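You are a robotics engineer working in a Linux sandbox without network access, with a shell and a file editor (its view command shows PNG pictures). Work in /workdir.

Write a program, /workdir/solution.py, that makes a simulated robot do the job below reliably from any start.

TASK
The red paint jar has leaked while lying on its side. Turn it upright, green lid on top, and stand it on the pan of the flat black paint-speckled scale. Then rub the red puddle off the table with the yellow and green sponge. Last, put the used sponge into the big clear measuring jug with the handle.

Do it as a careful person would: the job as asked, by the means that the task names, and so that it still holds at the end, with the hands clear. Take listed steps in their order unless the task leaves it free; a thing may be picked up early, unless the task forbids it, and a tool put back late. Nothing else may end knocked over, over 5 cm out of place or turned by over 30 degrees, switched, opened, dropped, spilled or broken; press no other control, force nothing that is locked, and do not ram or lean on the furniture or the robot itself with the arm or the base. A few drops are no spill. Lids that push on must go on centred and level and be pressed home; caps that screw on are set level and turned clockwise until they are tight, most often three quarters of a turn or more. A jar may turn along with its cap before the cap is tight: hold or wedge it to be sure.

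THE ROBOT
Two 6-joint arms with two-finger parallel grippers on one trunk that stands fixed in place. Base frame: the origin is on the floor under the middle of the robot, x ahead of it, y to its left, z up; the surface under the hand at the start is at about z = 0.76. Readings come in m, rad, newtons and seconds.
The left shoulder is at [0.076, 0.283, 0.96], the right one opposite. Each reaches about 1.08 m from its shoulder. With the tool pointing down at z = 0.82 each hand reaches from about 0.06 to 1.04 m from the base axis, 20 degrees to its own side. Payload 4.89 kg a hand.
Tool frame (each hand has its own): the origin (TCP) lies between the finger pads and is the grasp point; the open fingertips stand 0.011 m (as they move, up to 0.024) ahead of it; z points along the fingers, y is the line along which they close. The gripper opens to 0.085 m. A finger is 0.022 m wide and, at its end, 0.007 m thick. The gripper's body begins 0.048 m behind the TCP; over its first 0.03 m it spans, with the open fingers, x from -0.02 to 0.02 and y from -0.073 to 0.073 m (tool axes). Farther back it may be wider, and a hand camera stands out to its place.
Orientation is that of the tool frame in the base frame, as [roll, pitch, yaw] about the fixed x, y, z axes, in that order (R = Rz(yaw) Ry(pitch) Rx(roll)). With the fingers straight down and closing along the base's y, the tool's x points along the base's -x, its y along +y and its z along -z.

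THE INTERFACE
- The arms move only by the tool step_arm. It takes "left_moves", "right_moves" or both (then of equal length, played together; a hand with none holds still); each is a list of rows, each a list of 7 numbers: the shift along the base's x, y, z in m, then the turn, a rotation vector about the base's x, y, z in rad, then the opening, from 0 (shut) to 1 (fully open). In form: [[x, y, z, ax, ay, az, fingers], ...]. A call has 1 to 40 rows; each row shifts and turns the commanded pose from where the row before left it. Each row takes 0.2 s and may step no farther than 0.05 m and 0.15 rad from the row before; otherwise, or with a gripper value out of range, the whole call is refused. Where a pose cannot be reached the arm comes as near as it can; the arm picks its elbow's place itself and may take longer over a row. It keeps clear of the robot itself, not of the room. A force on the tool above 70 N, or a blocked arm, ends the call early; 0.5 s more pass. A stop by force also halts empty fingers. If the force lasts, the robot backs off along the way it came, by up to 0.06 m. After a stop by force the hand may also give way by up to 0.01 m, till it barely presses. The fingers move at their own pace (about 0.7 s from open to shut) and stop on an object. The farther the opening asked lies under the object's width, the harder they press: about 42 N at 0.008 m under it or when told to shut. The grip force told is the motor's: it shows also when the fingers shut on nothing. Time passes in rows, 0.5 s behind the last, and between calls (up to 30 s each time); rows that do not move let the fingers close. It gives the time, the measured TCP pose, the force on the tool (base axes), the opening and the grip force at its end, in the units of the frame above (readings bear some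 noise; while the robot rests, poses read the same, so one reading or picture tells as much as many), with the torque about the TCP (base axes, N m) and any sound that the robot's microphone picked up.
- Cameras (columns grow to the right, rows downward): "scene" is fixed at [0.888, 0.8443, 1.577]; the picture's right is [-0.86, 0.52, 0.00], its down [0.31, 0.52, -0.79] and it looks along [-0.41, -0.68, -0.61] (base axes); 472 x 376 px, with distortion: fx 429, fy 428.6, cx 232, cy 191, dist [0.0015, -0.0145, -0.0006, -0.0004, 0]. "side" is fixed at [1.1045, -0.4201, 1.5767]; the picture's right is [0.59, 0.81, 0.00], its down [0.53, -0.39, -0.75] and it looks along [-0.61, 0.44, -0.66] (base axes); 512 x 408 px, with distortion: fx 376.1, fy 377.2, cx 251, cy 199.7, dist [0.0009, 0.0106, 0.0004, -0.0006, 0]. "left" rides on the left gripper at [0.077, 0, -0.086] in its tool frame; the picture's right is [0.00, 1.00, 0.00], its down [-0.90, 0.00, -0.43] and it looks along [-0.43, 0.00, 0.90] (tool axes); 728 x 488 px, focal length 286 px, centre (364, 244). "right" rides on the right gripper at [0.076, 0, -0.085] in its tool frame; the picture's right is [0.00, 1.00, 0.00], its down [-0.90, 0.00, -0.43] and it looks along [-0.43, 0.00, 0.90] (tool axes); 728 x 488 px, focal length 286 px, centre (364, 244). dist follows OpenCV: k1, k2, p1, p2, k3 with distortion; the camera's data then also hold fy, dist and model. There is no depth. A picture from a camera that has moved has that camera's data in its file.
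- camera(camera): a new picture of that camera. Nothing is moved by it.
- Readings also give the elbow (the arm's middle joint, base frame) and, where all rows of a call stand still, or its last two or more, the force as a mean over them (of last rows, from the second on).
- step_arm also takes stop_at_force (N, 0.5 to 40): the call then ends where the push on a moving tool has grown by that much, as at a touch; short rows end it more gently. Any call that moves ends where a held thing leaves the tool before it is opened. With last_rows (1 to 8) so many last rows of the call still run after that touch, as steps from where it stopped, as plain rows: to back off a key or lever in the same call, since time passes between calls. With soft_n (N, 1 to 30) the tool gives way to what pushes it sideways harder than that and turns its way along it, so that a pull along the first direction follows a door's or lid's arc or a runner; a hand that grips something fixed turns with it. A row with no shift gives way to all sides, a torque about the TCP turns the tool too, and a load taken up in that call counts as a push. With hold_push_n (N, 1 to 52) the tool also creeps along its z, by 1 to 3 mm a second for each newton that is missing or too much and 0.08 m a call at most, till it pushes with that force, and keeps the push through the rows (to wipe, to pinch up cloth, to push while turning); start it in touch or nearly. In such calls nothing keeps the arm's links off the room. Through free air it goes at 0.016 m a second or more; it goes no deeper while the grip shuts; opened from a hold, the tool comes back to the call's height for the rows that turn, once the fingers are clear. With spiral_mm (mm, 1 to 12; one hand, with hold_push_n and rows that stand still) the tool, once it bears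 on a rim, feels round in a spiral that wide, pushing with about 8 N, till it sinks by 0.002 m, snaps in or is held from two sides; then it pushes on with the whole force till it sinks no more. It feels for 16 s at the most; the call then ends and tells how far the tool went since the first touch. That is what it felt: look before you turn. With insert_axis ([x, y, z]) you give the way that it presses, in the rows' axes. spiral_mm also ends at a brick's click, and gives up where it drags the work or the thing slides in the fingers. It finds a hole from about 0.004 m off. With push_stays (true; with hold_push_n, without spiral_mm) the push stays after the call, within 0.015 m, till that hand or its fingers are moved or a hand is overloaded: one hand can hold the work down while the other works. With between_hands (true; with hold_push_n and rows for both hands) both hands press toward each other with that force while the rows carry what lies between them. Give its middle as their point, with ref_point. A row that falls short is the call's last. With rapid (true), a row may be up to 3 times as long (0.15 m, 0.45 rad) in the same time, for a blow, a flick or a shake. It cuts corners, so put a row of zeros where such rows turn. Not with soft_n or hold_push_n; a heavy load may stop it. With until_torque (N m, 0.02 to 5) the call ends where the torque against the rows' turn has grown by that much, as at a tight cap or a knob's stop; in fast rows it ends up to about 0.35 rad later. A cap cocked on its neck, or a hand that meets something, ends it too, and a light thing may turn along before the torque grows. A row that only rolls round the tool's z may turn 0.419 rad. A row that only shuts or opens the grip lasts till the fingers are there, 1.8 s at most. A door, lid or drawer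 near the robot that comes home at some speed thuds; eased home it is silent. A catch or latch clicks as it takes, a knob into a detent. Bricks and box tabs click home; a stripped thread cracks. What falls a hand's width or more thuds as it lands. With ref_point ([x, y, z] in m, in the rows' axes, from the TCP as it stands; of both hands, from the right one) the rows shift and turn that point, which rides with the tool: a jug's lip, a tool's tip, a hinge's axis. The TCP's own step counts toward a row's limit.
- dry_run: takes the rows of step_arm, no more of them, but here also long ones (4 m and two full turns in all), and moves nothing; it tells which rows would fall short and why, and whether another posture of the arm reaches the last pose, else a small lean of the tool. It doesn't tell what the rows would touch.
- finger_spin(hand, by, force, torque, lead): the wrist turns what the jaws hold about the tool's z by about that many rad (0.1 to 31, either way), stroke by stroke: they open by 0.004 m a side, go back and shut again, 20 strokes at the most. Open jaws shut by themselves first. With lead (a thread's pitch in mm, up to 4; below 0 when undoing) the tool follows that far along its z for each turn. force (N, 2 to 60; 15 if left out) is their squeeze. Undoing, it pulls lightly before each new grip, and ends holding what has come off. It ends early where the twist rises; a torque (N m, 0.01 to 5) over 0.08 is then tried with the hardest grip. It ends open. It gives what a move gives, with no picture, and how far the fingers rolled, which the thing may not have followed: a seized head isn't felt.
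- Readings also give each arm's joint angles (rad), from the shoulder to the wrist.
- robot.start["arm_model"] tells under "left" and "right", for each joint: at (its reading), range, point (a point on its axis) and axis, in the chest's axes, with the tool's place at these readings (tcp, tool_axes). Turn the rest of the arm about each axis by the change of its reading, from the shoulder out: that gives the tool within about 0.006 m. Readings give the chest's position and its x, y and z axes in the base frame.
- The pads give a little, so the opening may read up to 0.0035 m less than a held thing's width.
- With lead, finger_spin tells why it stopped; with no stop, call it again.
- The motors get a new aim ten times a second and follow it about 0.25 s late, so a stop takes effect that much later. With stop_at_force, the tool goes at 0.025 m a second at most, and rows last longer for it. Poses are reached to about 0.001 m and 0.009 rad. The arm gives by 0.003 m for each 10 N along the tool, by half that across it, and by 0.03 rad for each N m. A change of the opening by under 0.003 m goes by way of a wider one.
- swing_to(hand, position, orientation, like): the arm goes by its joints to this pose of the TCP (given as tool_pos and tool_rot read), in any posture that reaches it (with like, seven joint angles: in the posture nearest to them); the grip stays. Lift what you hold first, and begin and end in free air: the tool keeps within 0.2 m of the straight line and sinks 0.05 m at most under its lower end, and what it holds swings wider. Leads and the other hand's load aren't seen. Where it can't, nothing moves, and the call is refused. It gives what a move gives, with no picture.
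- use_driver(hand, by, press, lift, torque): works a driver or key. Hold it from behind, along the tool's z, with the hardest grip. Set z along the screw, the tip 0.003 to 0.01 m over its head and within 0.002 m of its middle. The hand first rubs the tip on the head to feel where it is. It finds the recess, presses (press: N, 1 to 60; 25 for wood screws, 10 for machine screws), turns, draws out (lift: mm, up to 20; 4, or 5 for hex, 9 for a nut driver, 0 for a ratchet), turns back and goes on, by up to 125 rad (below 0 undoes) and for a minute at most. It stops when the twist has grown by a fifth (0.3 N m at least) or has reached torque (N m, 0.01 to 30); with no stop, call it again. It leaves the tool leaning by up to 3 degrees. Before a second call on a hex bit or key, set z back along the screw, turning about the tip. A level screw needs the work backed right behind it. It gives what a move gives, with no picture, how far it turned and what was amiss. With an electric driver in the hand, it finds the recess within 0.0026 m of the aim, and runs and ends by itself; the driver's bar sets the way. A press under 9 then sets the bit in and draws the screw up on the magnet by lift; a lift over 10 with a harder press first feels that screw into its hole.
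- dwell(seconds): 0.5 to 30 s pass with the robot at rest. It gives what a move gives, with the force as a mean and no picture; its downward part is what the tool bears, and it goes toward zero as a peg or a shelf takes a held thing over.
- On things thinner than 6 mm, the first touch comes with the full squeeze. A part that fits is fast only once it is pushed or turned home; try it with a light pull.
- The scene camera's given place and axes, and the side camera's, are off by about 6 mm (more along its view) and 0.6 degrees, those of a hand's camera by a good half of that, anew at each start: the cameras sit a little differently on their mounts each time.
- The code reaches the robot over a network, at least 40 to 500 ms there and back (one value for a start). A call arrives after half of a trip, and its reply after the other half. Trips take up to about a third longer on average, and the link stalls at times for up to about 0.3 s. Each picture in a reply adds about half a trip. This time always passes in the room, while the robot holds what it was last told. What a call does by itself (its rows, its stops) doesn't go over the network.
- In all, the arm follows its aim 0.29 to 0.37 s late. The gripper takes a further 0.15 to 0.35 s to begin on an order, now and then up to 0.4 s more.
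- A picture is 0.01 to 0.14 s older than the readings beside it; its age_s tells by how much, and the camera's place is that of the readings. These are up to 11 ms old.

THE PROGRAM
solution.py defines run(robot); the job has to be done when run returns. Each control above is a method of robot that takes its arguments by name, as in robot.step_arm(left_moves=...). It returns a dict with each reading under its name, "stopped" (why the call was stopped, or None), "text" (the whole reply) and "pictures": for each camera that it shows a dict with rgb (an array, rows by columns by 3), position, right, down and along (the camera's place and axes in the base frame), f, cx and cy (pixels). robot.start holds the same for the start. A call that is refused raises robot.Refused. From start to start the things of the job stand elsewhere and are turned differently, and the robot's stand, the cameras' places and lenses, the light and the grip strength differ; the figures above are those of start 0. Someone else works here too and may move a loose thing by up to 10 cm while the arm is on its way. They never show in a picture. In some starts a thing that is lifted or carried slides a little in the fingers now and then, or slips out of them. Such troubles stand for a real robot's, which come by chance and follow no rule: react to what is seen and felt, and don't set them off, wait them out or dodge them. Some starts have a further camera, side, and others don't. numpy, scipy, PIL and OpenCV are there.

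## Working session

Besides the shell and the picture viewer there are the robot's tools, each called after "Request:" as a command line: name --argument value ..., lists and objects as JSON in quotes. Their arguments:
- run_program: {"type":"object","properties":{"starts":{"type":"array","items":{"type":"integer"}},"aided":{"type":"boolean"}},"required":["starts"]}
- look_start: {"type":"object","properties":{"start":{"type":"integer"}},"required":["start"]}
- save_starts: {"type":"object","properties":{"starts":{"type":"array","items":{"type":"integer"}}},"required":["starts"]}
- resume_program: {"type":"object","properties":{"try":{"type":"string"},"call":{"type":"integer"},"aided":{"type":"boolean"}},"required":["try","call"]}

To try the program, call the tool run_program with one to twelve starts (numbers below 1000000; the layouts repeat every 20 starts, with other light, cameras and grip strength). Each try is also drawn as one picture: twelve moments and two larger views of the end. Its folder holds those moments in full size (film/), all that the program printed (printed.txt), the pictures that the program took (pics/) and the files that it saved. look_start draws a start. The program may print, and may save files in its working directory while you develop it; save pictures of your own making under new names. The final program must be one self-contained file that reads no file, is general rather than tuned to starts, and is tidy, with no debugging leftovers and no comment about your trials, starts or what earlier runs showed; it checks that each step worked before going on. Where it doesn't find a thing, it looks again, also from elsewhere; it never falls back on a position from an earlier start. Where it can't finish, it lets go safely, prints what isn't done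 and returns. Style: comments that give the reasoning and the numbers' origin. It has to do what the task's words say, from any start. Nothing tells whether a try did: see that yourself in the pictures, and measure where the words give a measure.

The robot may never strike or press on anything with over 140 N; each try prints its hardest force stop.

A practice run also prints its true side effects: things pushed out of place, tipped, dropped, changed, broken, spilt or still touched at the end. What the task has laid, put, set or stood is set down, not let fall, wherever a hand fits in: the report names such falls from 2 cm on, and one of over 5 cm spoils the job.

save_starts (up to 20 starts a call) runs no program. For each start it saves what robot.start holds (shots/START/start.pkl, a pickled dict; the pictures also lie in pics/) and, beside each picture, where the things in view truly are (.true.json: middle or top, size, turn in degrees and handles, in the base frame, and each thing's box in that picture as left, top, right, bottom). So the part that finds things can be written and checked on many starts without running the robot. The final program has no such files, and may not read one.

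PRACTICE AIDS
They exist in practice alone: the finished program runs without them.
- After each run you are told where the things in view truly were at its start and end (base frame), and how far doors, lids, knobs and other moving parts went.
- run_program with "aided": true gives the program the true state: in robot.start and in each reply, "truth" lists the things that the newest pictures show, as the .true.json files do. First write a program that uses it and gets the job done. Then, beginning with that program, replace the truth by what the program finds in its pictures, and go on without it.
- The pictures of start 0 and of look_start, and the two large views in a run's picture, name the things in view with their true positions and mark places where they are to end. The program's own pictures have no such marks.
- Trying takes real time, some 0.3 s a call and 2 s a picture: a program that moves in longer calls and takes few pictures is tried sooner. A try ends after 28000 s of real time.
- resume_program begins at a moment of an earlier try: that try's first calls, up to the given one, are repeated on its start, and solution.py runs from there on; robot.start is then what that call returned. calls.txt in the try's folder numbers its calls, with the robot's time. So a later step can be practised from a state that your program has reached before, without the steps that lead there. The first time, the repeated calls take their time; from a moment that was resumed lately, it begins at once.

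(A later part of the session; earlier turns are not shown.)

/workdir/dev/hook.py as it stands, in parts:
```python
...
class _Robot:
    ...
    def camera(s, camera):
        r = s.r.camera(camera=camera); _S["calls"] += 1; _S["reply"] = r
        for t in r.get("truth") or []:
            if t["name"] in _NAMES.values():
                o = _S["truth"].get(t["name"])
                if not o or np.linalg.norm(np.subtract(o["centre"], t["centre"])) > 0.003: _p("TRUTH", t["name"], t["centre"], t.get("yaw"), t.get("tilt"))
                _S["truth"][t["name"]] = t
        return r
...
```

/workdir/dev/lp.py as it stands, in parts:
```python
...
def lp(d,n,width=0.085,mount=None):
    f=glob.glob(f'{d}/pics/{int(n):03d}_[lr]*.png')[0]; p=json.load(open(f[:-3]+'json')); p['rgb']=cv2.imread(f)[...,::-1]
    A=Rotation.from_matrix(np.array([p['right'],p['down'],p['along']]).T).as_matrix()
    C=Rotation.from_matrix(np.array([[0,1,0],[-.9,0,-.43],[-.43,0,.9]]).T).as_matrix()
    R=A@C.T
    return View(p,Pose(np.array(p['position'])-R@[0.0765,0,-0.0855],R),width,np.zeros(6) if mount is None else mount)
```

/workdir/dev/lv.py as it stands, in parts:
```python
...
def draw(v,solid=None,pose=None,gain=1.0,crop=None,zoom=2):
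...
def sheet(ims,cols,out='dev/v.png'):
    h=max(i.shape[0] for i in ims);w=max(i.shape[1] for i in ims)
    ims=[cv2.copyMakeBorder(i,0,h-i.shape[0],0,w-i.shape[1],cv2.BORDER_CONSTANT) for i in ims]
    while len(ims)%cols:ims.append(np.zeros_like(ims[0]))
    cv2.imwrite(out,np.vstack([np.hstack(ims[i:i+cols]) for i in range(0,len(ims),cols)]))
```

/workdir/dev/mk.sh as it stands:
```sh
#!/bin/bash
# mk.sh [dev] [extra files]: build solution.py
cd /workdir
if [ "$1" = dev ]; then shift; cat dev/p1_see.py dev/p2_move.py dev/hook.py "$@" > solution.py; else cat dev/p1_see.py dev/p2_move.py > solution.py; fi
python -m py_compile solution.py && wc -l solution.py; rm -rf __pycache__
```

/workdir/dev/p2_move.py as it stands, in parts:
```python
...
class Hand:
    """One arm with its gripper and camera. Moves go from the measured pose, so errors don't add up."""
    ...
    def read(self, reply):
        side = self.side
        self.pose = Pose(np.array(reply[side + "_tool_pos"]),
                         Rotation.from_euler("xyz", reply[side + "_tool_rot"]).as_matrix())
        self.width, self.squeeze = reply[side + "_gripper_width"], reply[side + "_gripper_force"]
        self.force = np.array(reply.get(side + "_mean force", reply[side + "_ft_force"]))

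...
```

```bash
cd /workdir; sed -n 381,739p dev/p2_move.py; cat dev/hook.py dev/ev.sh dev/lv.py dev/lp.py dev/bench.py
```

```text
        self.seen["jar"] = jar._replace(place=jar.place - 0.04 * crowded)
        return self.seen["jar"]

    def carry_pose(self, place, axes):
        """The tool pose that holds the jar over this place with 0.04 of air under it.

        That clears the scale and the lying sponge, and is little to fall.
        """
        hand = self.right
        points = carry(chain(Pose(np.zeros(3), axes), hand.hold), np.vstack([JAR.lower, JAR.upper]))
        return Pose(at_height(place - axes @ hand.hold.place, TABLE + 0.04 - points[:, 2].min()), axes)

    def lift_jar(self):
        hand = self.right
        hand.move(shifted(hand.pose, 0.02 * Z), 0.007)
        if hand.force[2] > -2.5:  # it weighs 5 N
            raise Setback("the hand doesn't bear the jar's weight")

    def right_the_jar(self):
        """The arm can't point back at the robot, so half way up the hand swings round to point left."""
        hand, jar = self.right, self.seen["jar"]
        self.lift_jar()
        hand.move(self.carry_pose((jar.place + self.stage) / 2, tilted(heading(-jar.axes[:, 2]), 0)), 0.015)
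        hand.move(self.carry_pose(self.stage, tilted(-70, 0)), 0.015)
        hand.move(self.carry_pose(self.stage, tilted(-70, -45)), 0.015)

    def turn_lying_jar(self, jar):
        """Lay a jar whose lid points away from the robot down again with its lid to the robot."""
        hand, yaw = self.right, heading(-jar.axes[:, 2])
        start = wrap(yaw, 180) if abs(yaw) > 110 else yaw
        hand.travel(Pose(jar.place + 0.085 * Z, tilted(start, 0)))
        jar = self.confirm("jar", hand.look())
        hand.move(Pose(jar.place + 0.055 * Z, hand.pose.axes), 0.015, within=0.0015)
        if hand.feel_to(Pose(jar.place + 0.004 * Z, hand.pose.axes), 5) > 0.01:
            raise Setback("the hand met something on its way down to the jar")
        hand.take(JAR, jar, 0)
        self.lift_jar()
        swing = yaw - np.sign(yaw) * (40 if abs(yaw) > 110 else 0)  # the wrist has no full half turn to spare
        hand.move(self.carry_pose(jar.place, hand.pose.axes), 0.015)
        hand.move(self.carry_pose(self.stage + 0.04 * X, hand.pose.axes), 0.015)
        for part in (0.5, 1):
            hand.move(self.carry_pose(self.stage + 0.04 * X, tilted(start - part * swing, 0)))
        self.put_jar_down()

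    def take_by_lid(self, jar):
        hand = self.right
        top = jar.place + 0.066 * Z
        over = hand.travel(*(Pose(top + 0.06 * Z, tilted(yaw, 0)) for yaw in (0, 45, -45)))
        jar = self.confirm("jar", hand.look())
        grasp = Pose(at_height(jar.place, top[2] - 0.008), over.axes)  # the fingertips end at the lid's lower edge
        hand.move(shifted(grasp, 0.03 * Z), 0.015, within=0.002)
        if hand.feel_to(grasp, 5) > 0.005:
            raise Setback("the hand met something on its way down to the lid")
        hand.take(JAR, jar, 0)
        self.lift_jar()

    def put_on_pan(self):
        hand, axes = self.right, self.right.pose.axes
        hand.track_load()
        hand.move(self.carry_pose(chain(hand.pose, hand.hold).place, axes), 0.01)
        for _ in range(3):
            pan = self.pan()
            hand.move(self.carry_pose(pan, axes), 0.02)
            views = [hand.hide_in(self.left.look(), body=True), hand.hide_in(hand.look())]
            if not self.find("scale", views, pan, 0.15):
                hand.move(self.carry_pose(self.stage, axes), 0.02)
                self.locate("scale", self.left)
                self.watch_pan()
            elif level_distance(self.pan(), pan) < 0.015:
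                return self.put_jar_down()
        hand.move(self.carry_pose(self.stage, axes), 0.02)
        raise Setback("the scale doesn't stay in one place")

    def lay_jar(self, right_here):
        """Get rid of the jar: back where it was just lifted, else on free table, upright or lying."""
        hand = self.right
        jar = chain(hand.pose, hand.hold)
        if not right_here and hand.air_under_load(self.level_at(jar.place)) > 0.03:
            axis = jar.axes[:, 2]
            levelling, _ = Rotation.align_vectors([Z if axis[2] > 0.85 else axis * (X + Y)], [axis])
            hand.move(self.carry_pose(self.stage, levelling.as_matrix() @ hand.pose.axes), 0.015)
        self.put_jar_down()

    def put_jar_down(self):
        hand = self.right
        hand.set_down(self.level_at(chain(hand.pose, hand.hold).place))
        self.seen["jar"] = Sighting(*chain(hand.pose, hand.hold), "set down", 0)
        hand.release()
        hand.back_off(0.12)

    # ---- the sponge

    def free_spot(self):
        """Bare table between the puddle and the scale, where the sponge can be handed over or laid down."""
        puddle = self.seen["puddle"].place
        return np.array([puddle[0], min(puddle[1] + 0.11, self.pan()[1] - 0.26), TABLE])

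    def sponge_yaws(self, hand, sponge, closing):
        """The hand's two turns that close along this direction; first the one whose camera has room."""
        def room(yaw):
            camera = sponge.place + 0.09 * tilted(yaw, 0)[:, 0]
            gaps = [level_distance(camera, self.seen[name].place) - JUG_RADIUS
                    for name in ("jar", "jug") if name in self.seen]
            return min(gaps + [0.04]) - 1e-5 * abs(yaw)

        yaw = wrap(heading(closing) - 90)
        return sorted((yaw, wrap(yaw + 180)), key=room, reverse=True)

    def take_sponge(self, hand, sponge):
        """From above: lying, across its width and with the fingertips well off the table; on end, by its top."""
        on_end = sponge.stance == "on its end"
        closing = 2 if on_end else 1
        top = sponge.place[2] + SPONGE.stances[sponge.stance][1]
        self.make_way(hand, sponge.place)
        over = hand.travel(*(Pose(at_height(sponge.place, top + 0.045), tilted(yaw, 0))
                             for yaw in self.sponge_yaws(hand, sponge, sponge.axes[:, closing])))
        sponge = self.confirm("sponge", hand.look())
        askew = wrap(heading(sponge.axes[:, closing]) - heading(over.axes[:, 1]), 180)
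        grasp = Pose(at_height(sponge.place, top - 0.002), turn("z", askew) @ over.axes)
        hand.move(shifted(grasp, 0.025 * Z), 0.015)
        if hand.feel_to(grasp, 4) > 0.005:
            raise Setback("the hand met something on its way down to the sponge")
        hand.take(SPONGE, sponge, SPONGE_BY_THICKNESS if on_end else SPONGE_BY_WIDTH)
        hand.move(shifted(hand.pose, 0.03 * Z), 0.01)

    def carry_sponge(self, hand, goal):
        """Low over the table, unless the scale with the jar or the jug is near the way."""
        way = np.linspace(hand.pose.place, goal.place, 10)
        if min(level_distance(p, self.seen[name].place) for p in way for name in ("scale", "jug") if name in self.seen) < 0.16:
            hand.travel(goal)
        else:
            if abs(heading(-hand.pose.axes[:, 0]) - heading(-goal.axes[:, 0])) > 150:
                hand.move(Pose(way[5], DOWN), 0.02)
            hand.move(goal, 0.02)

    def lay_sponge(self, hand):
        spot = self.free_spot()
        self.make_way(hand, spot)
        self.carry_sponge(hand, Pose(spot + (hand.hold.place[2] + 0.07) * Z, DOWN))
        hand.set_down(TABLE)
        self.seen["sponge"] = Sighting(*chain(hand.pose, hand.hold), "set down", 0)
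        hand.release()
        hand.back_off(0.06)

    def tip_over(self, hand, sponge):
        """Lay a standing sponge onto its foam side by a push against the top of its green side."""
        green = sponge.axes[:, 2]
        top = at_height(sponge.place, sponge.place[2] + SPONGE.stances[sponge.stance][1])
        self.make_way(hand, sponge.place)
        hand.rise(hand.clear_height())
        hand.grip(0.1)
        start = hand.travel(*(Pose(top + 0.045 * green + 0.03 * Z, tilted(yaw, 0))
                              for yaw in self.sponge_yaws(hand, sponge, green)))
        if hand.feel_to(shifted(start, -0.022 * Z), 4) < 0.005:
            hand.feel_to(shifted(hand.pose, -0.07 * green), 6)
        hand.rise(hand.clear_height())
        hand.grip(1)

    def fetch_sponge(self, sponge):
        """Work toward having the sponge in the right hand, lying flat; True once it is."""
        above = Pose(sponge.place + 0.1 * Z, DOWN)
        hand = self.right if sponge.place[1] < 0.2 and self.right.reaches(*self.right.route(above)) else self.left
        if sponge.stance in ("on its side", "on its end"):
            self.tip_over(hand, sponge)
            return False
        self.take_sponge(hand, sponge)
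        if hand is self.left:
            self.lay_sponge(hand)
        return hand is self.right

    # ---- the puddle

    def wipe_puddle(self):
        """One round of work on the puddle; True once the table is seen to be clean."""
        hand = self.right
        if self.dirty is None:
            self.dirty = self.locate("puddle", hand)
        if not hand.load and not self.fetch_sponge(self.locate("sponge")):
            return False
        self.rub(self.dirty)
        puddle = self.seen["puddle"]
        hand.move(Pose(puddle.place + [0.03, 0.14, 0.125], DOWN), 0.02)  # the held sponge hides what lies under it
        traces = find_traces(hand.hide_in(hand.look()), puddle)
        if not traces or 0.8 * self.dirty.area < traces.area < 3e-4:  # a speck that rubbing doesn't shrink is old
            return True
        self.dirty = traces
        return False

    def rub(self, patch):
        """Blot the middle, then rub across it, slowly at first: a fast sponge only pushes the paint along."""
        hand = self.right
        self.carry_sponge(hand, Pose(patch.place - DOWN @ hand.hold.place * X + 0.06 * Z, DOWN))
        hand.set_down(TABLE)
        if hand.pose.place[2] > TABLE + 0.046:  # well held, it touches with the TCP 0.037 over the table
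            raise Setback("the fingers hold only the sponge's edge")
        # The sponge's length lies along x; what of the patch it doesn't span is rubbed in side lanes.
        lane, sweep = max(patch.half[0] - SPONGE_HALF[0], 0) + 0.014, max(patch.half[1], 0.025)
        rows, here = [np.zeros(6)] * 20, np.zeros(3)
        for lane_x, pace in ((0, 0.005), (0, 0.01), (-lane, 0.01), (lane, 0.01), (-lane, 0.01), (lane, 0.01), (0, 0.01)):
            for corner in (np.array([lane_x, sweep, 0]), np.array([lane_x, -sweep, 0])):
                count = int(np.linalg.norm(corner - here) / pace) + 1
                rows += [np.r_[corner - here, 0, 0, 0] / count] * count
                here = corner
        rows += [np.r_[-here, 0, 0, 0] / 6] * 6
        while rows:
            stopped = hand.play(rows[:40], hold_push_n=7)
            rows = rows[40:]
            if stopped or hand.pose.place[2] < TABLE + 0.024:  # the fingertips would scrape the table
                raise Setback("the sponge has shifted in the fingers")
        hand.move(shifted(hand.pose, 0.03 * Z), 0.01)

    # ---- the jug

    def stow_sponge(self):
        """One round of work on putting the sponge away; True once it is seen in the jug."""
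        if not self.right.load and not self.left.load:
            if self.sponge_in_jug():
                return True
            sponge = self.locate("sponge")
            if sponge.stance == "on its end":
                self.take_sponge(self.left, sponge)
            elif not self.fetch_sponge(sponge):
                return False
        if self.right.load:
            self.hand_over()
        self.lower_into_jug()
        return False

    def hand_over(self):
        """The right hand offers the sponge at 45 degrees, and the left takes its upper end across its thickness.

        Only the left arm reaches the jug, and only hanging from its end does the sponge reach the jug's floor.
        """
        giver, taker = self.right, self.left
        self.carry_sponge(giver, Pose(self.free_spot() + 0.07 * Z, DOWN))
        giver.track_load()
        giver.move(Pose(self.free_spot() + 0.095 * Z, turn("x", 45) @ tilted(90, 0)), 0.02)
        sponge, axes = chain(giver.pose, giver.hold), turn("x", -45) @ DOWN
        grasp = aimed(sponge.place, SPONGE_HALF[0] + 0.001, axes)  # the shut fingertips reach 0.022 onto it
        taker.grip(0.75)
        taker.travel(shifted(grasp, -0.16 * axes[:, 2]))
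        taker.move(shifted(grasp, -0.04 * axes[:, 2]), 0.02, within=0.002)
        giver.rest()
        if taker.feel_to(grasp, 4) > 0.008:
            raise Setback("the left hand met something on its way to the sponge")
        taker.take(SPONGE, sponge, SPONGE_BY_THICKNESS)
        giver.release(0.9)
        giver.back_off(0.10)
        taker.hold = find_held(SPONGE, giver.look(), taker.pose, taker.hold, may_turn=True)
        giver.grip(1)

    def lower_into_jug(self):
        hand = self.left
        hand.move(Pose(at_height(hand.pose.place, hand.clear_height()), DOWN), 0.02)
        for attempt in range(4):
            jug = self.locate("jug", hand) if attempt or "jug" not in self.seen else self.seen["jug"]
            self.make_way(hand, jug.place)
            over = hand.travel(Pose(at_height(jug.place, JUG_RIM + 0.115), DOWN))
            jug = find_jug([hand.hide_in(hand.look())], jug.place, 0.006)
            if not jug or jug.quality < 0.25:
                continue
            over = Pose(at_height(jug.place, over.place[2]), DOWN)
            hand.move(over, within=0.0015)
            # Deeper than 0.025 under the rim, the fingers' links could not open clear of the sponge.
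            if hand.feel_to(Pose(at_height(jug.place, JUG_RIM - 0.025), DOWN), 2.5, pace=0.005) < 0.02:
                return self.leave_in_jug(over)
            hand.move(over, 0.015)
        raise Setback("the sponge doesn't go into the jug")

    def leave_in_jug(self, over):
        """Open as far as the jug has room, and see that the sponge stays behind.

        Its edge may catch on a fingertip; lifted out like that, it would fall from a height.
        """
        hand, low = self.left, self.left.pose
        self.seen["sponge"] = Sighting(*chain(low, hand.hold), "set down", 0)
        for _ in range(5):
            hand.release(0.62)
            near = sponge_under_hand(hand.look())
            hand.move(shifted(low, 0.045 * Z), 0.015)
            if sponge_under_hand(hand.look()) <= 0.75 * near:  # left behind, it shrinks to 0.6 in the picture
                hand.move(over, 0.015)
                return hand.grip(1)
            hand.move(shifted(low, 0.015 * Z), 0.01)
            hand.grip(0)  # a hard pinch squeezes the edge off the fingertip
            hand.move(low, 0.005)
        hand.take(SPONGE, chain(hand.pose, hand.hold), 0)
        hand.move(over, 0.015)
        raise Setback("the sponge clings to the fingers")

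    def sponge_in_jug(self):
        jug = self.locate("jug", self.left)
        self.left.travel(Pose(at_height(jug.place, JUG_RIM + 0.115) + 0.06 * X, DOWN))
        return sponge_shows(self.left.look(), at_height(jug.place, TABLE + 0.06), 0.045) > 8e-4

    # ---- the whole

    def let_go(self, right_here):
        """Set down what the hands still hold, open them, and get them clear."""
        for hand in (self.left, self.right):
            if hand.load is JAR:
                self.lay_jar(right_here)
            elif hand.load is SPONGE:
                self.lay_sponge(hand)
            elif hand.opening < 1 or hand.pose.place[2] < hand.clear_height():
                hand.release(max(hand.opening, min(hand.width / FULL_OPENING + 0.15, 1)))
                hand.back_off(0.04)
                hand.rise(hand.clear_height())
                hand.grip(1)

    def recover(self):
        """True once both hands are empty and clear."""
        for attempt in range(4):
            try:
                self.let_go(right_here=attempt > 1)
                return True
            except Setback as setback:
                print(f"While letting go: {setback}.")
        return False

    def persist(self, work):
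        """Repeat a round of work until it reports its step done."""
        for _ in range(10):
            try:
                if work():
                    return
            except Setback as setback:
                print(f"Trying again: {setback}.")
                if not self.recover():
                    raise GiveUp("the hands can't get free") from setback
        raise GiveUp("too many tries failed")

    def look_around(self):
        self.survey(self.left, ["jug"])
        if "jug" not in self.seen:
            with contextlib.suppress(GiveUp):  # it is looked for again when it is needed
                self.locate("jug", self.left)
        self.survey(self.right, ["scale", "sponge", "jar", "puddle"])
        return True

    def withdraw(self):
        self.park(self.left)
        self.park(self.right)
        return True


def run(robot):
    job = Job(robot)
    steps = [("look around", job.look_around), ("stand the jar on the scale", job.stand_jar),
             ("rub the puddle off", job.wipe_puddle), ("put the sponge into the jug", job.stow_sponge),
             ("see that the jar still stands", job.stand_jar), ("withdraw", job.withdraw)]
    try:
        while steps:
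            job.persist(steps[0][1])
            steps.pop(0)
        print("Done: the jar stands on the scale, the puddle is gone and the sponge is in the jug.")
    except (GiveUp, robot.Refused) as reason:
        job.recover()
        print(f"Not done: {', '.join(name for name, _ in steps)} ({reason}).")


# ======== development harness (not part of the final program)
import pickle as _pk, time as _time, traceback as _tb
np.set_printoptions(precision=3, suppress=True, linewidth=200)
_log = open("trace.txt", "w"); _S = {"n": 0, "t": 0, "truth": {}, "calls": 0}
def _p(*a): print("%3d %5.1f" % (_S["calls"], _S["t"]), *a, file=_log, flush=True)
_NAMES = {"jar": "red paint jar", "sponge": "sponge", "scale": "paint scale", "jug": "measuring jug"}
class _Robot:
    def __init__(s, r): s.r = r; s.start = r.start; s.Refused = r.Refused
    def dry_run(s, **k):
        r = s.r.dry_run(**k); _S["calls"] += 1
        bad = {a: b for a, b in r.items() if "short" in a}
        if bad: _p("   dry", str(bad)[:200])
        return r
    def step_arm(s, **k):
        r = s.r.step_arm(**k); _S["t"] = r["t"]; _S["calls"] += 1; h = "left" if "left_moves" in k else "right"
        snd = {a: b for a, b in r.items() if "sound" in a or "heard" in a}
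        _p("   ", h[0], len(k[h + "_moves"]), np.array(r[h + "_tool_pos"]), "F", np.round(r.get(h + "_mean force", r[h + "_ft_force"]), 1), "w", r[h + "_gripper_width"], r[h + "_gripper_force"],
           {a: b for a, b in k.items() if "moves" not in a} or "", (r["stopped"] or "")[:90], snd or "")
        return r
    def camera(s, camera):
        r = s.r.camera(camera=camera); _S["calls"] += 1; _S["reply"] = r
        for t in r.get("truth") or []:
            if t["name"] in _NAMES.values():
                o = _S["truth"].get(t["name"])
                if not o or np.linalg.norm(np.subtract(o["centre"], t["centre"])) > 0.003: _p("TRUTH", t["name"], t["centre"], t.get("yaw"), t.get("tilt"))
                _S["truth"][t["name"]] = t
        return r
_look = Hand.look
def _look2(self):
    v = _look(self); _S["n"] += 1; r = _S["reply"]; name = "v%03d%s" % (_S["n"], self.side[0])
    _pk.dump(dict(picture=r["pictures"][self.side], tool=tuple(self.pose), width=self.width, mount=self.mount, truth=r.get("truth")), open(name + ".pkl", "wb"))
    _p("  look", name); return v
Hand.look = _look2
def _trace(owner, name, show=True):
    f = getattr(owner, name) if owner else globals()[name]
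    def g(*a, **k):
        if not show: _p(">", name)
        r = f(*a, **k)
        if show:
            if isinstance(r, Sighting): txt = "%s %s x%.0f z%.0f q%.2f" % (r.stance, r.place, heading(r.axes[:, 0]), heading(-r.axes[:, 2]), r.quality)
            elif isinstance(r, Pose): txt = r.place
            elif isinstance(r, Patch): txt = '%s %s %.1f' % (r.place[:2], r.half, r.area * 1e4)
            else: txt = r
            _p("=", name, *[x for x in a if isinstance(x, str)], txt)
        return r
    setattr(owner, name, g) if owner else globals().__setitem__(name, g)
for _n in ("find", "confirm"): _trace(Job, _n)
for _n in ("find_mount", "find_held", "crowded_side", "find_traces", "sponge_shows", "find_jug", "sponge_under_hand"): _trace(None, _n)
for _n in [n for n in vars(Job) if n[0] != "_" and n not in ("find", "confirm", "other", "pan", "carry_pose", "free_spot", "sponge_yaws", "make_way", "look_down", "level_at", "hide_lookalikes", "persist", "park")]: _trace(Job, _n, False)
_init = Setback.__init__
def _sb(self, *a): _p("SETBACK", *a); _init(self, *a)
Setback.__init__ = _sb
_run = run
def run(robot):
    try: _run(_Robot(robot))
    except Exception: _p(_tb.format_exc()); raise
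#!/bin/bash
# ev.sh RUN : events per start
for d in $(ls -d /workdir/runs/$1_start* | sort -V); do echo "== $(basename $d)"; grep -n "SETBACK\|Traceback\|Error\|None$\|{'s\?ound\|heard" $d/trace.txt | grep -v "TRUTH\|crowded_side None\|find_traces None" | cut -c1-160 | head -${2:-8}; done
import pickle,glob,time,sys,os
exec(open('/workdir/dev/p1_see.py').read())
np.set_printoptions(precision=3,suppress=True,linewidth=200)
def lv(d,n):
    f=glob.glob(f'{d}/v{int(n):03d}?.pkl')[0];p=pickle.load(open(f,'rb'))
    v=View(p['picture'],Pose(*p['tool']),p['width'],p['mount']);v.truth={t['name']:t for t in p['truth'] or []};v.width=p['width'];return v
def draw(v,solid=None,pose=None,gain=1.0,crop=None,zoom=2):
    im=np.uint8(np.clip(255*(v.rgb/255.)**(1/gain),0,255))[...,::-1].copy()
    im=cv2.resize(im,None,fx=zoom,fy=zoom,interpolation=cv2.INTER_CUBIC)
    if solid:
        for part,c in((solid.lower,(255,0,255)),(solid.upper,(255,255,0))):
            cv2.polylines(im,[np.int32(v.outline(carry(pose,part))*zoom)],True,c,1,cv2.LINE_AA,4)
    if crop is not None:
        c=np.int32(v.project(crop[0])*zoom);r=crop[1]*zoom
        im=cv2.copyMakeBorder(im,r,r,r,r,cv2.BORDER_CONSTANT);c=np.clip(c,0,np.array(im.shape[1::-1])-2*r);im=im[c[1]:c[1]+2*r,c[0]:c[0]+2*r]
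    return im
def sheet(ims,cols,out='dev/v.png'):
    h=max(i.shape[0] for i in ims);w=max(i.shape[1] for i in ims)
    ims=[cv2.copyMakeBorder(i,0,h-i.shape[0],0,w-i.shape[1],cv2.BORDER_CONSTANT) for i in ims]
    while len(ims)%cols:ims.append(np.zeros_like(ims[0]))
    cv2.imwrite(out,np.vstack([np.hstack(ims[i:i+cols]) for i in range(0,len(ims),cols)]))
# views from a clean run's pics
from lv import *
import json
def lp(d,n,width=0.085,mount=None):
    f=glob.glob(f'{d}/pics/{int(n):03d}_[lr]*.png')[0]; p=json.load(open(f[:-3]+'json')); p['rgb']=cv2.imread(f)[...,::-1]
    A=Rotation.from_matrix(np.array([p['right'],p['down'],p['along']]).T).as_matrix()
    C=Rotation.from_matrix(np.array([[0,1,0],[-.9,0,-.43],[-.43,0,.9]]).T).as_matrix()
    R=A@C.T
    return View(p,Pose(np.array(p['position'])-R@[0.0765,0,-0.0855],R),width,np.zeros(6) if mount is None else mount)
# bench.py sponge|jar [runs glob] : every pair of overhead views, and every close view, against the truth
exec(open('/workdir/dev/lv.py').read())
from multiprocessing import Pool
import re
what=sys.argv[1];G=sys.argv[2] if len(sys.argv)>2 else 'runs/01[34]_start*'
solid={'sponge':SPONGE,'jar':JAR}[what];key={'sponge':'sponge','jar':'red paint jar'}[what]
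def syaw(S):
    k=np.array(S['corners'])[:,:2];e=[k[1]-k[0],k[2]-k[1]];e.sort(key=np.linalg.norm);return heading(e[1])
def one(d):
    out=[];fs=sorted(glob.glob(d+'/v*.pkl'));vs=[lv(d,f[-8:-5]) for f in fs];done=set();T={}
    for i,(f,a) in enumerate(zip(fs,vs)):
        T.update(a.truth);b=vs[i+1] if i+1<len(vs) else None
        if key not in T or 'paint scale' not in T:continue
        sc=np.array(T['paint scale']['centre'])
        lev=lambda p:PAN_TOP if (abs(p-sc[:2])<SCALE_HALF).all() else TABLE
        t=(b.truth.get(key) if b and key not in a.truth else None) or T[key];c=np.array(t['centre']);tag=d[5:].replace('_start','/')+'/'+f[-8:-4]
        if a.width<.08:continue
        if b and fs[i+1][-5]==f[-5] and a.tool.place[2]>.98 and abs(np.linalg.norm(a.tool.place-b.tool.place)-.12)<.03 and abs(a.tool.place[0]-b.tool.place[0])<.075 and i>7:
            near=np.mean([v.tool.place+v.tool.axes[:,2]*(v.tool.place[2]-TABLE)/-v.tool.axes[2,2] for v in (a,b)],0)-.03*X
            k=tuple(np.round(np.r_[near[:2],c[:2]]/.02))
            if k in done:continue
            done.add(k)
            if what=='jar':
                for v in (a,b):
                    v.hide(sc*[1,1,0]+[0,-.369,.76]+box((-.045,.045),(-.055,.055),(0,)))
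                    if 'sponge' in T and T['sponge']['centre'][2]<.79:v.hide(carry(Pose(np.array(T['sponge']['centre']),turn('z',syaw(T['sponge']))),SPONGE.halo))
            s=find_solid(solid,[a,b],near,.2,lev);dist=level_distance(c,near)
            if s and level_distance(s.place,c)<.04:
                ye=wrap(heading(s.axes[:,0])-syaw(t),180) if what=='sponge' and s.stance=='flat' else 0
                out.append(('hit',tag,s.stance,level_distance(s.place,c)*1e3,abs(ye),s.quality,dist))
            elif s:out.append(('false',tag,s.stance,0,0,s.quality,s.place[:2]))
            if dist<.15 and c[1]<.2 and not(s and level_distance(s.place,c)<.04):out.append(('miss',tag,'',0,0,0,dist))
        elif a.tool.place[2]<.96 and level_distance(a.tool.place,c)<.05 and key in a.truth:
            if what=='sponge':
                if abs(c[2]-.776)>.002:continue
                ax=turn('z',syaw(t)+4);st='flat'
            else:
                st='upright' if t['tilt']<20 else 'lying';ax=turn('z',t['yaw']-90)@JAR.stances[st][0]
            s=refit(Match(solid,[a]),Sighting(c+[.003,.003,0],ax,st,0))
            out.append(('close',tag,st,level_distance(s.place,c)*1e3,abs(wrap(heading(s.axes[:,0])-syaw(t),180)) if what=='sponge' else 0,s.quality,0) if s else ('closemiss',tag,st,0,0,0,0))
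    return out
cv2.setNumThreads(1)
R=sum(Pool(2).map(one,sorted(glob.glob(G))),[])
for kind in('hit','close'):
    r=[x for x in R if x[0]==kind];A=np.array([x[3:6] for x in r])
    print(kind,len(r),'err mm',np.percentile(A[:,0],[50,90,100]),'yaw',np.percentile(A[:,1],[50,90,100]),'q',np.percentile(A[:,2],[0,10,50,100]))
    print('  low q',[(x[1],x[2],round(x[5],2)) for x in sorted(r,key=lambda x:x[5])[:5]]);print('  far',[(x[1],x[2],round(x[3],1),round(x[4])) for x in sorted(r,key=lambda x:-x[3]-x[4]/2)[:5]])
r=sorted([x for x in R if x[0]=='false'],key=lambda x:-x[5]);print('false',len(r),[(x[1],x[2],round(x[5],2),x[6]) for x in r[:8]])
print('miss',[(x[0],x[1],round(x[6],2)) for x in R if 'miss' in x[0]][:30])
```

```bash
cd /workdir; ls runs/021_start1101/pics | grep png | tr '\n' ' '; cat runs/021_start1101/printed.txt | head -30; grep -n camera runs/021_start1101/calls.txt | head -70; cat runs/021_start1101/pics/0{20,21}_*.json 2>/dev/null | head -50
```

```text
000_left.png 000_right.png 000_scene.png 000_side.png 005_left.png 008_left.png 010_left.png 013_left.png 018_right.png 021_right.png 023_right.png 026_right.png 030_right.png 035_right.png 041_left.png 045_left.png 052_right.png 069_right.png 081_right.png 084_left.png 086_right.png 100_right.png 103_right.png 106_right.png 110_right.png 113_right.png 116_right.png 120_right.png 123_right.png 129_right.png 137_right.png 140_right.png 143_right.png 146_right.png 150_right.png 153_right.png 156_right.png 159_right.png 163_right.png 166_right.png 169_right.png 173_right.png 176_right.png 179_right.png 182_right.png 186_right.png 191_right.png 195_right.png 199_left.png 202_left.png 207_left.png 211_left.png Trying again: the sponge is no longer where it was.
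Not done: rub the puddle off, put the sponge into the jug, see that the jar still stands, withdraw (the sponge is nowhere to be seen).
4:4 5.3 s camera
6:6 10.8 s camera
8:8 14.8 s camera
10:10 17.8 s camera
14:14 27.6 s camera
16:16 33.1 s camera
18:18 36.9 s camera
20:20 39.7 s camera
23:23 52.4 s camera
27:27 55.7 s camera
32:32 64.0 s camera
35:35 66.8 s camera
41:41 76.7 s camera
54:54 99.2 s camera
63:63 119.8 s camera
66:66 125.9 s camera
67:67 126.5 s camera
78:78 149.3 s camera
81:81 152.2 s camera
84:84 155.1 s camera
87:87 158.0 s camera
90:90 162.4 s camera
93:93 165.3 s camera
96:96 168.3 s camera
99:99 171.2 s camera
104:104 178.6 s camera
111:111 190.7 s camera
114:114 193.6 s camera
117:117 196.6 s camera
120:120 199.5 s camera
123:123 203.1 s camera
126:126 205.9 s camera
129:129 208.7 s camera
132:132 211.7 s camera
135:135 215.1 s camera
138:138 217.9 s camera
141:141 221.9 s camera
144:144 224.8 s camera
147:147 228.2 s camera
150:150 231.2 s camera
153:153 236.0 s camera
156:156 238.7 s camera
161:161 243.3 s camera
165:165 246.5 s camera
168:168 249.4 s camera
171:171 252.3 s camera
176:176 260.2 s camera
179:179 262.9 s camera
{"position": [0.6731, -0.0252, 1.1488], "right": [0.8662, 0.4997, 0.0046], "down": [0.4907, -0.8524, 0.1809], "along": [0.0943, -0.1544, -0.9835], "f": 285.7, "cx": 364.0, "cy": 244.0, "age_s": 0.034}
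```

```bash
cd /workdir; cat > /tmp/a.py <<'E'
exec(open('/workdir/dev/lp.py').read())
import sys
sys.path.insert(0,'/workdir/dev')
d='runs/021_start1101'
ims=[]
for n in (100,103,106,110,113,116,120,123,129):
    v=lp(d,n); im=draw(v,zoom=1); cv2.putText(im,str(n)+' med%.0f wh%.2f'%(np.median(v.val),v.white.mean()),(5,25),0,.8,(0,0,255),2); ims.append(cv2.resize(im,None,fx=.75,fy=.75,interpolation=cv2.INTER_AREA))
sheet(ims,3)
E
PYTHONPATH=dev python /tmp/a.py
```

```text
Traceback (most recent call last):
  File "/tmp/a.py", line 1, in <module>
    exec(open('/workdir/dev/lp.py').read())
    ~~~~^^^^^^^^^^^^^^^^^^^^^^^^^^^^^^^^^^^
  File "<string>", line 2, in <module>
  File "/workdir/dev/lv.py", line 2, in <module>
    exec(open('/workdir/dev/p1_see.py').read())
    ~~~~^^^^^^^^^^^^^^^^^^^^^^^^^^^^^^^^^^^^^^^
  File "<string>", line 9, in <module>
ModuleNotFoundError: No module named 'cv2'
```

View /workdir/dev/v.png

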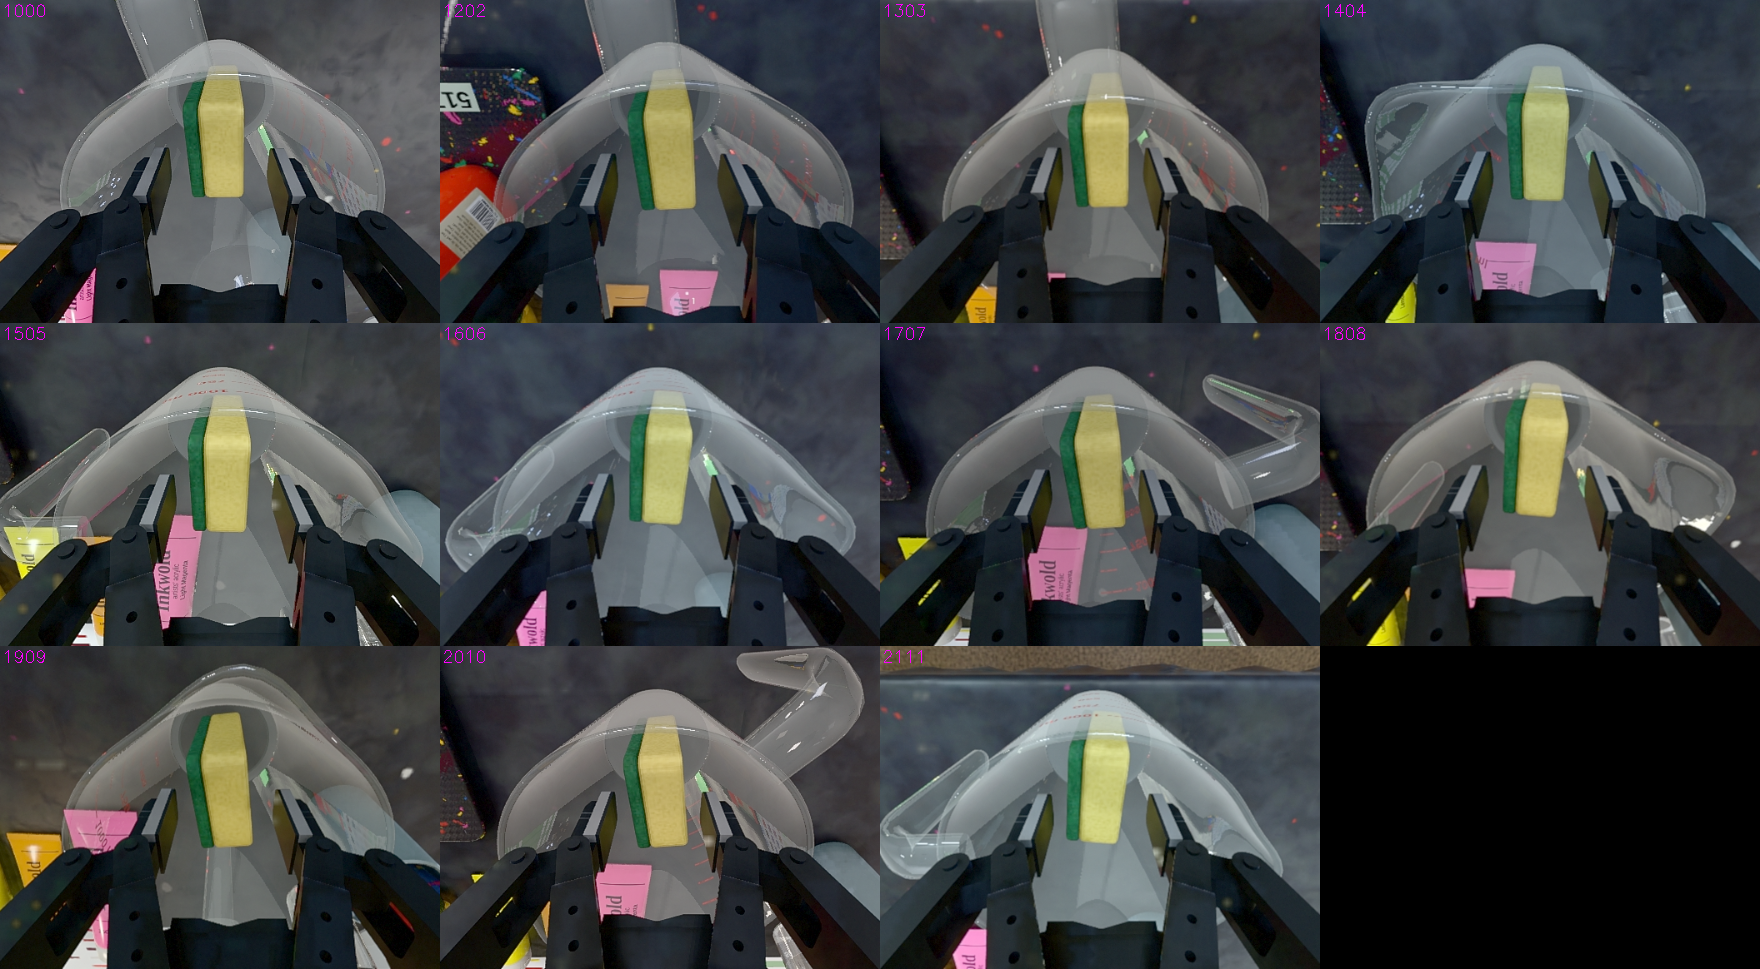

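```bash
cd /workdir; sed -i '1i import sys; sys.path.insert(0,"/workdir/dev")' /tmp/a.py; python /tmp/a.py
```

```text
(no output)
```

View /workdir/dev/v.png

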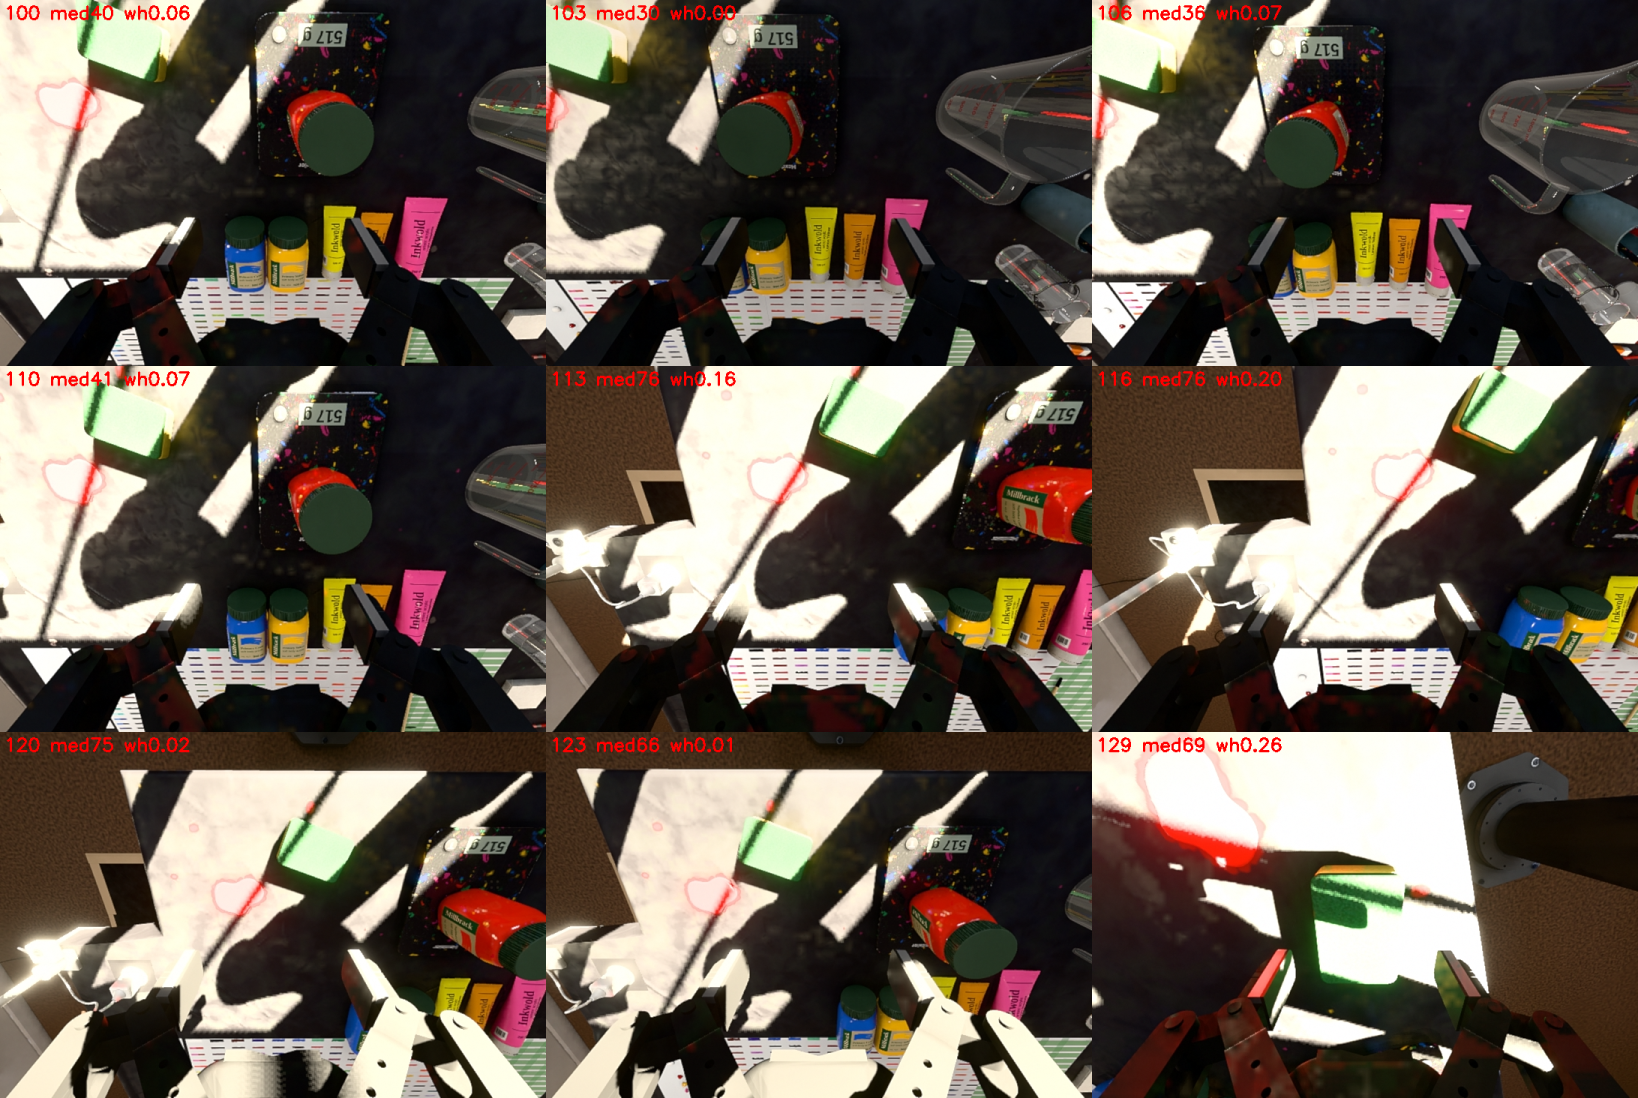

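```bash
cd /workdir; sed -i 's/(100,103,106,110,113,116,120,123,129)/(120,123,137,140,143,146,150,153,156)/' /tmp/a.py; python /tmp/a.py
```

```text
(no output)
```

View /workdir/dev/v.png

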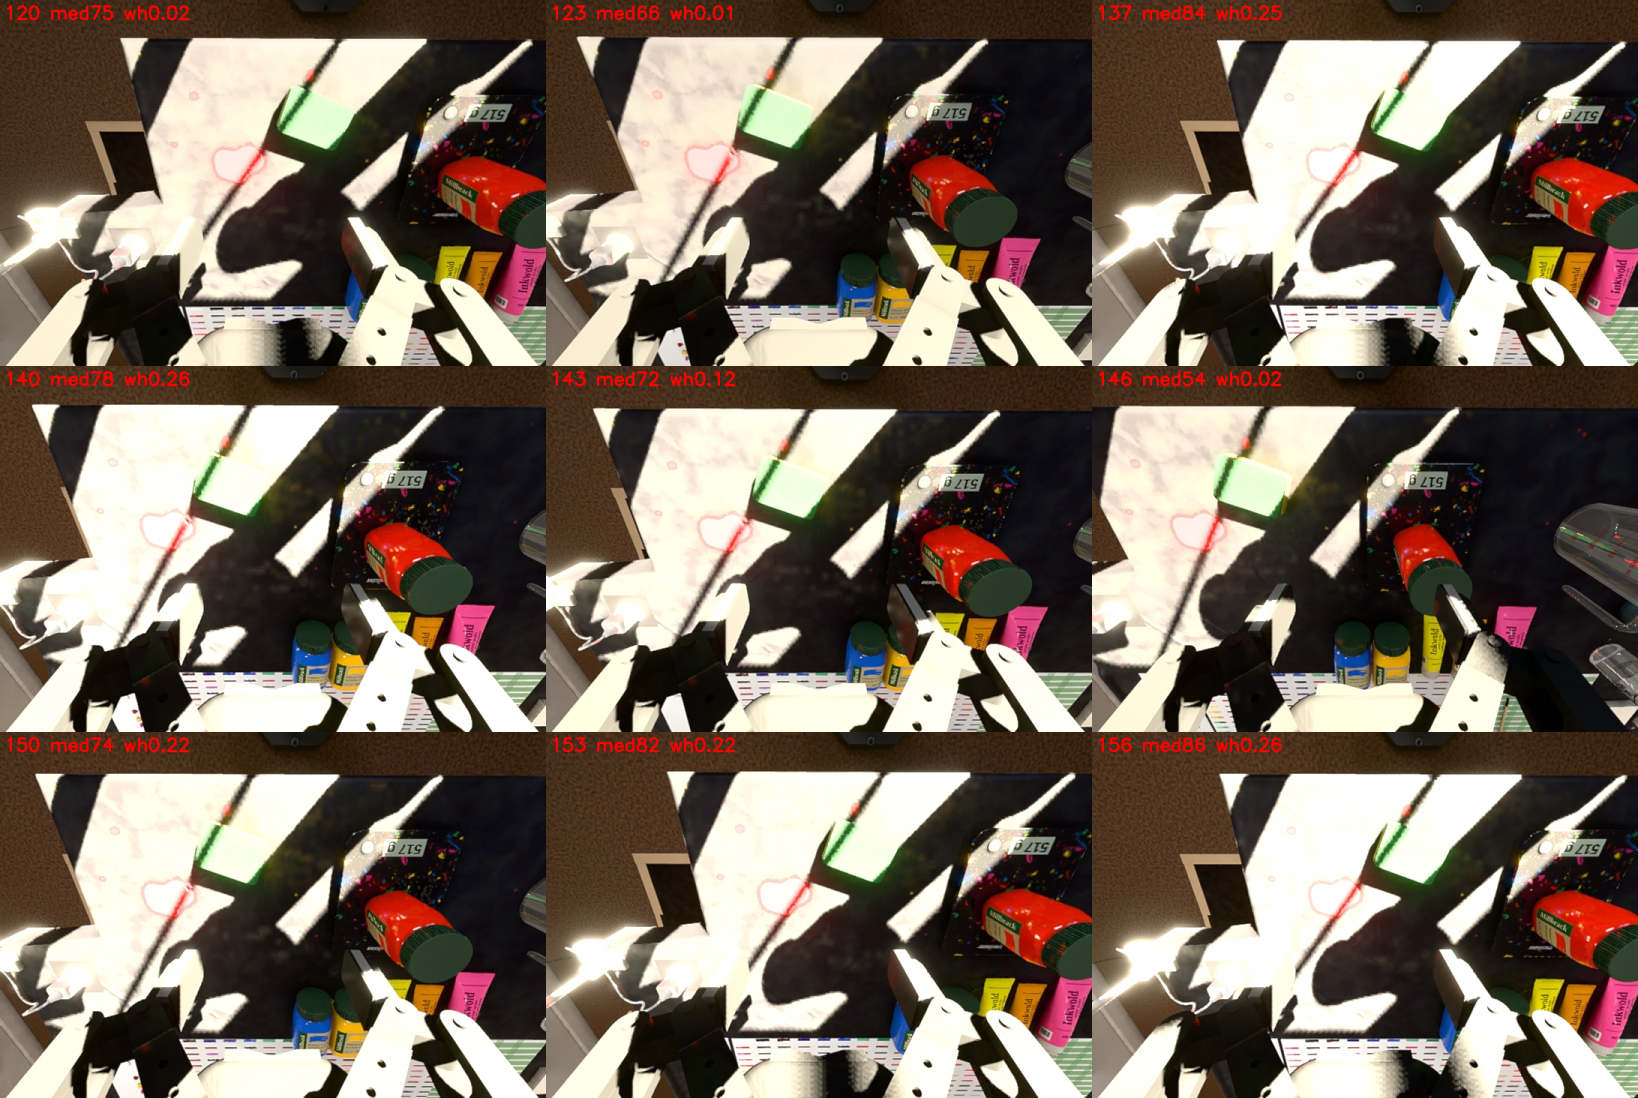

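```bash
cd /workdir; sed -n 78,92p runs/021_start1101/calls.txt; cat > dev/x_expo.py <<'E'

def run(robot):
    import pickle
    hand = Hand(robot, "right")
    out = []
    for i in range(30):
        r = robot.camera(camera="right"); p = r["pictures"]["right"]; rgb = p["rgb"].astype(float)
        v = rgb.max(2)
        print(i, r.get("t"), "med %.1f" % np.median(v), "p25 %.1f" % np.percentile(v, 25), "white %.3f" % ((rgb.min(2) > 235).mean()), rgb[20:100, 20:120].mean((0, 1)).round(1))
        if i >= 20: robot.dwell(seconds=3)
E
bash dev/mk.sh dev dev/x_expo.py
```

```text
78 149.3 s camera
79 149.8 s dry_run
80 151.9 s step_arm
81 152.2 s camera
82 153.3 s dry_run
83 154.8 s step_arm
84 155.1 s camera
85 155.6 s dry_run
86 157.7 s step_arm
87 158.0 s camera
88 159.3 s dry_run
89 162.0 s step_arm
90 162.4 s camera
91 162.9 s dry_run
92 165.0 s step_arm
1337 solution.py
```

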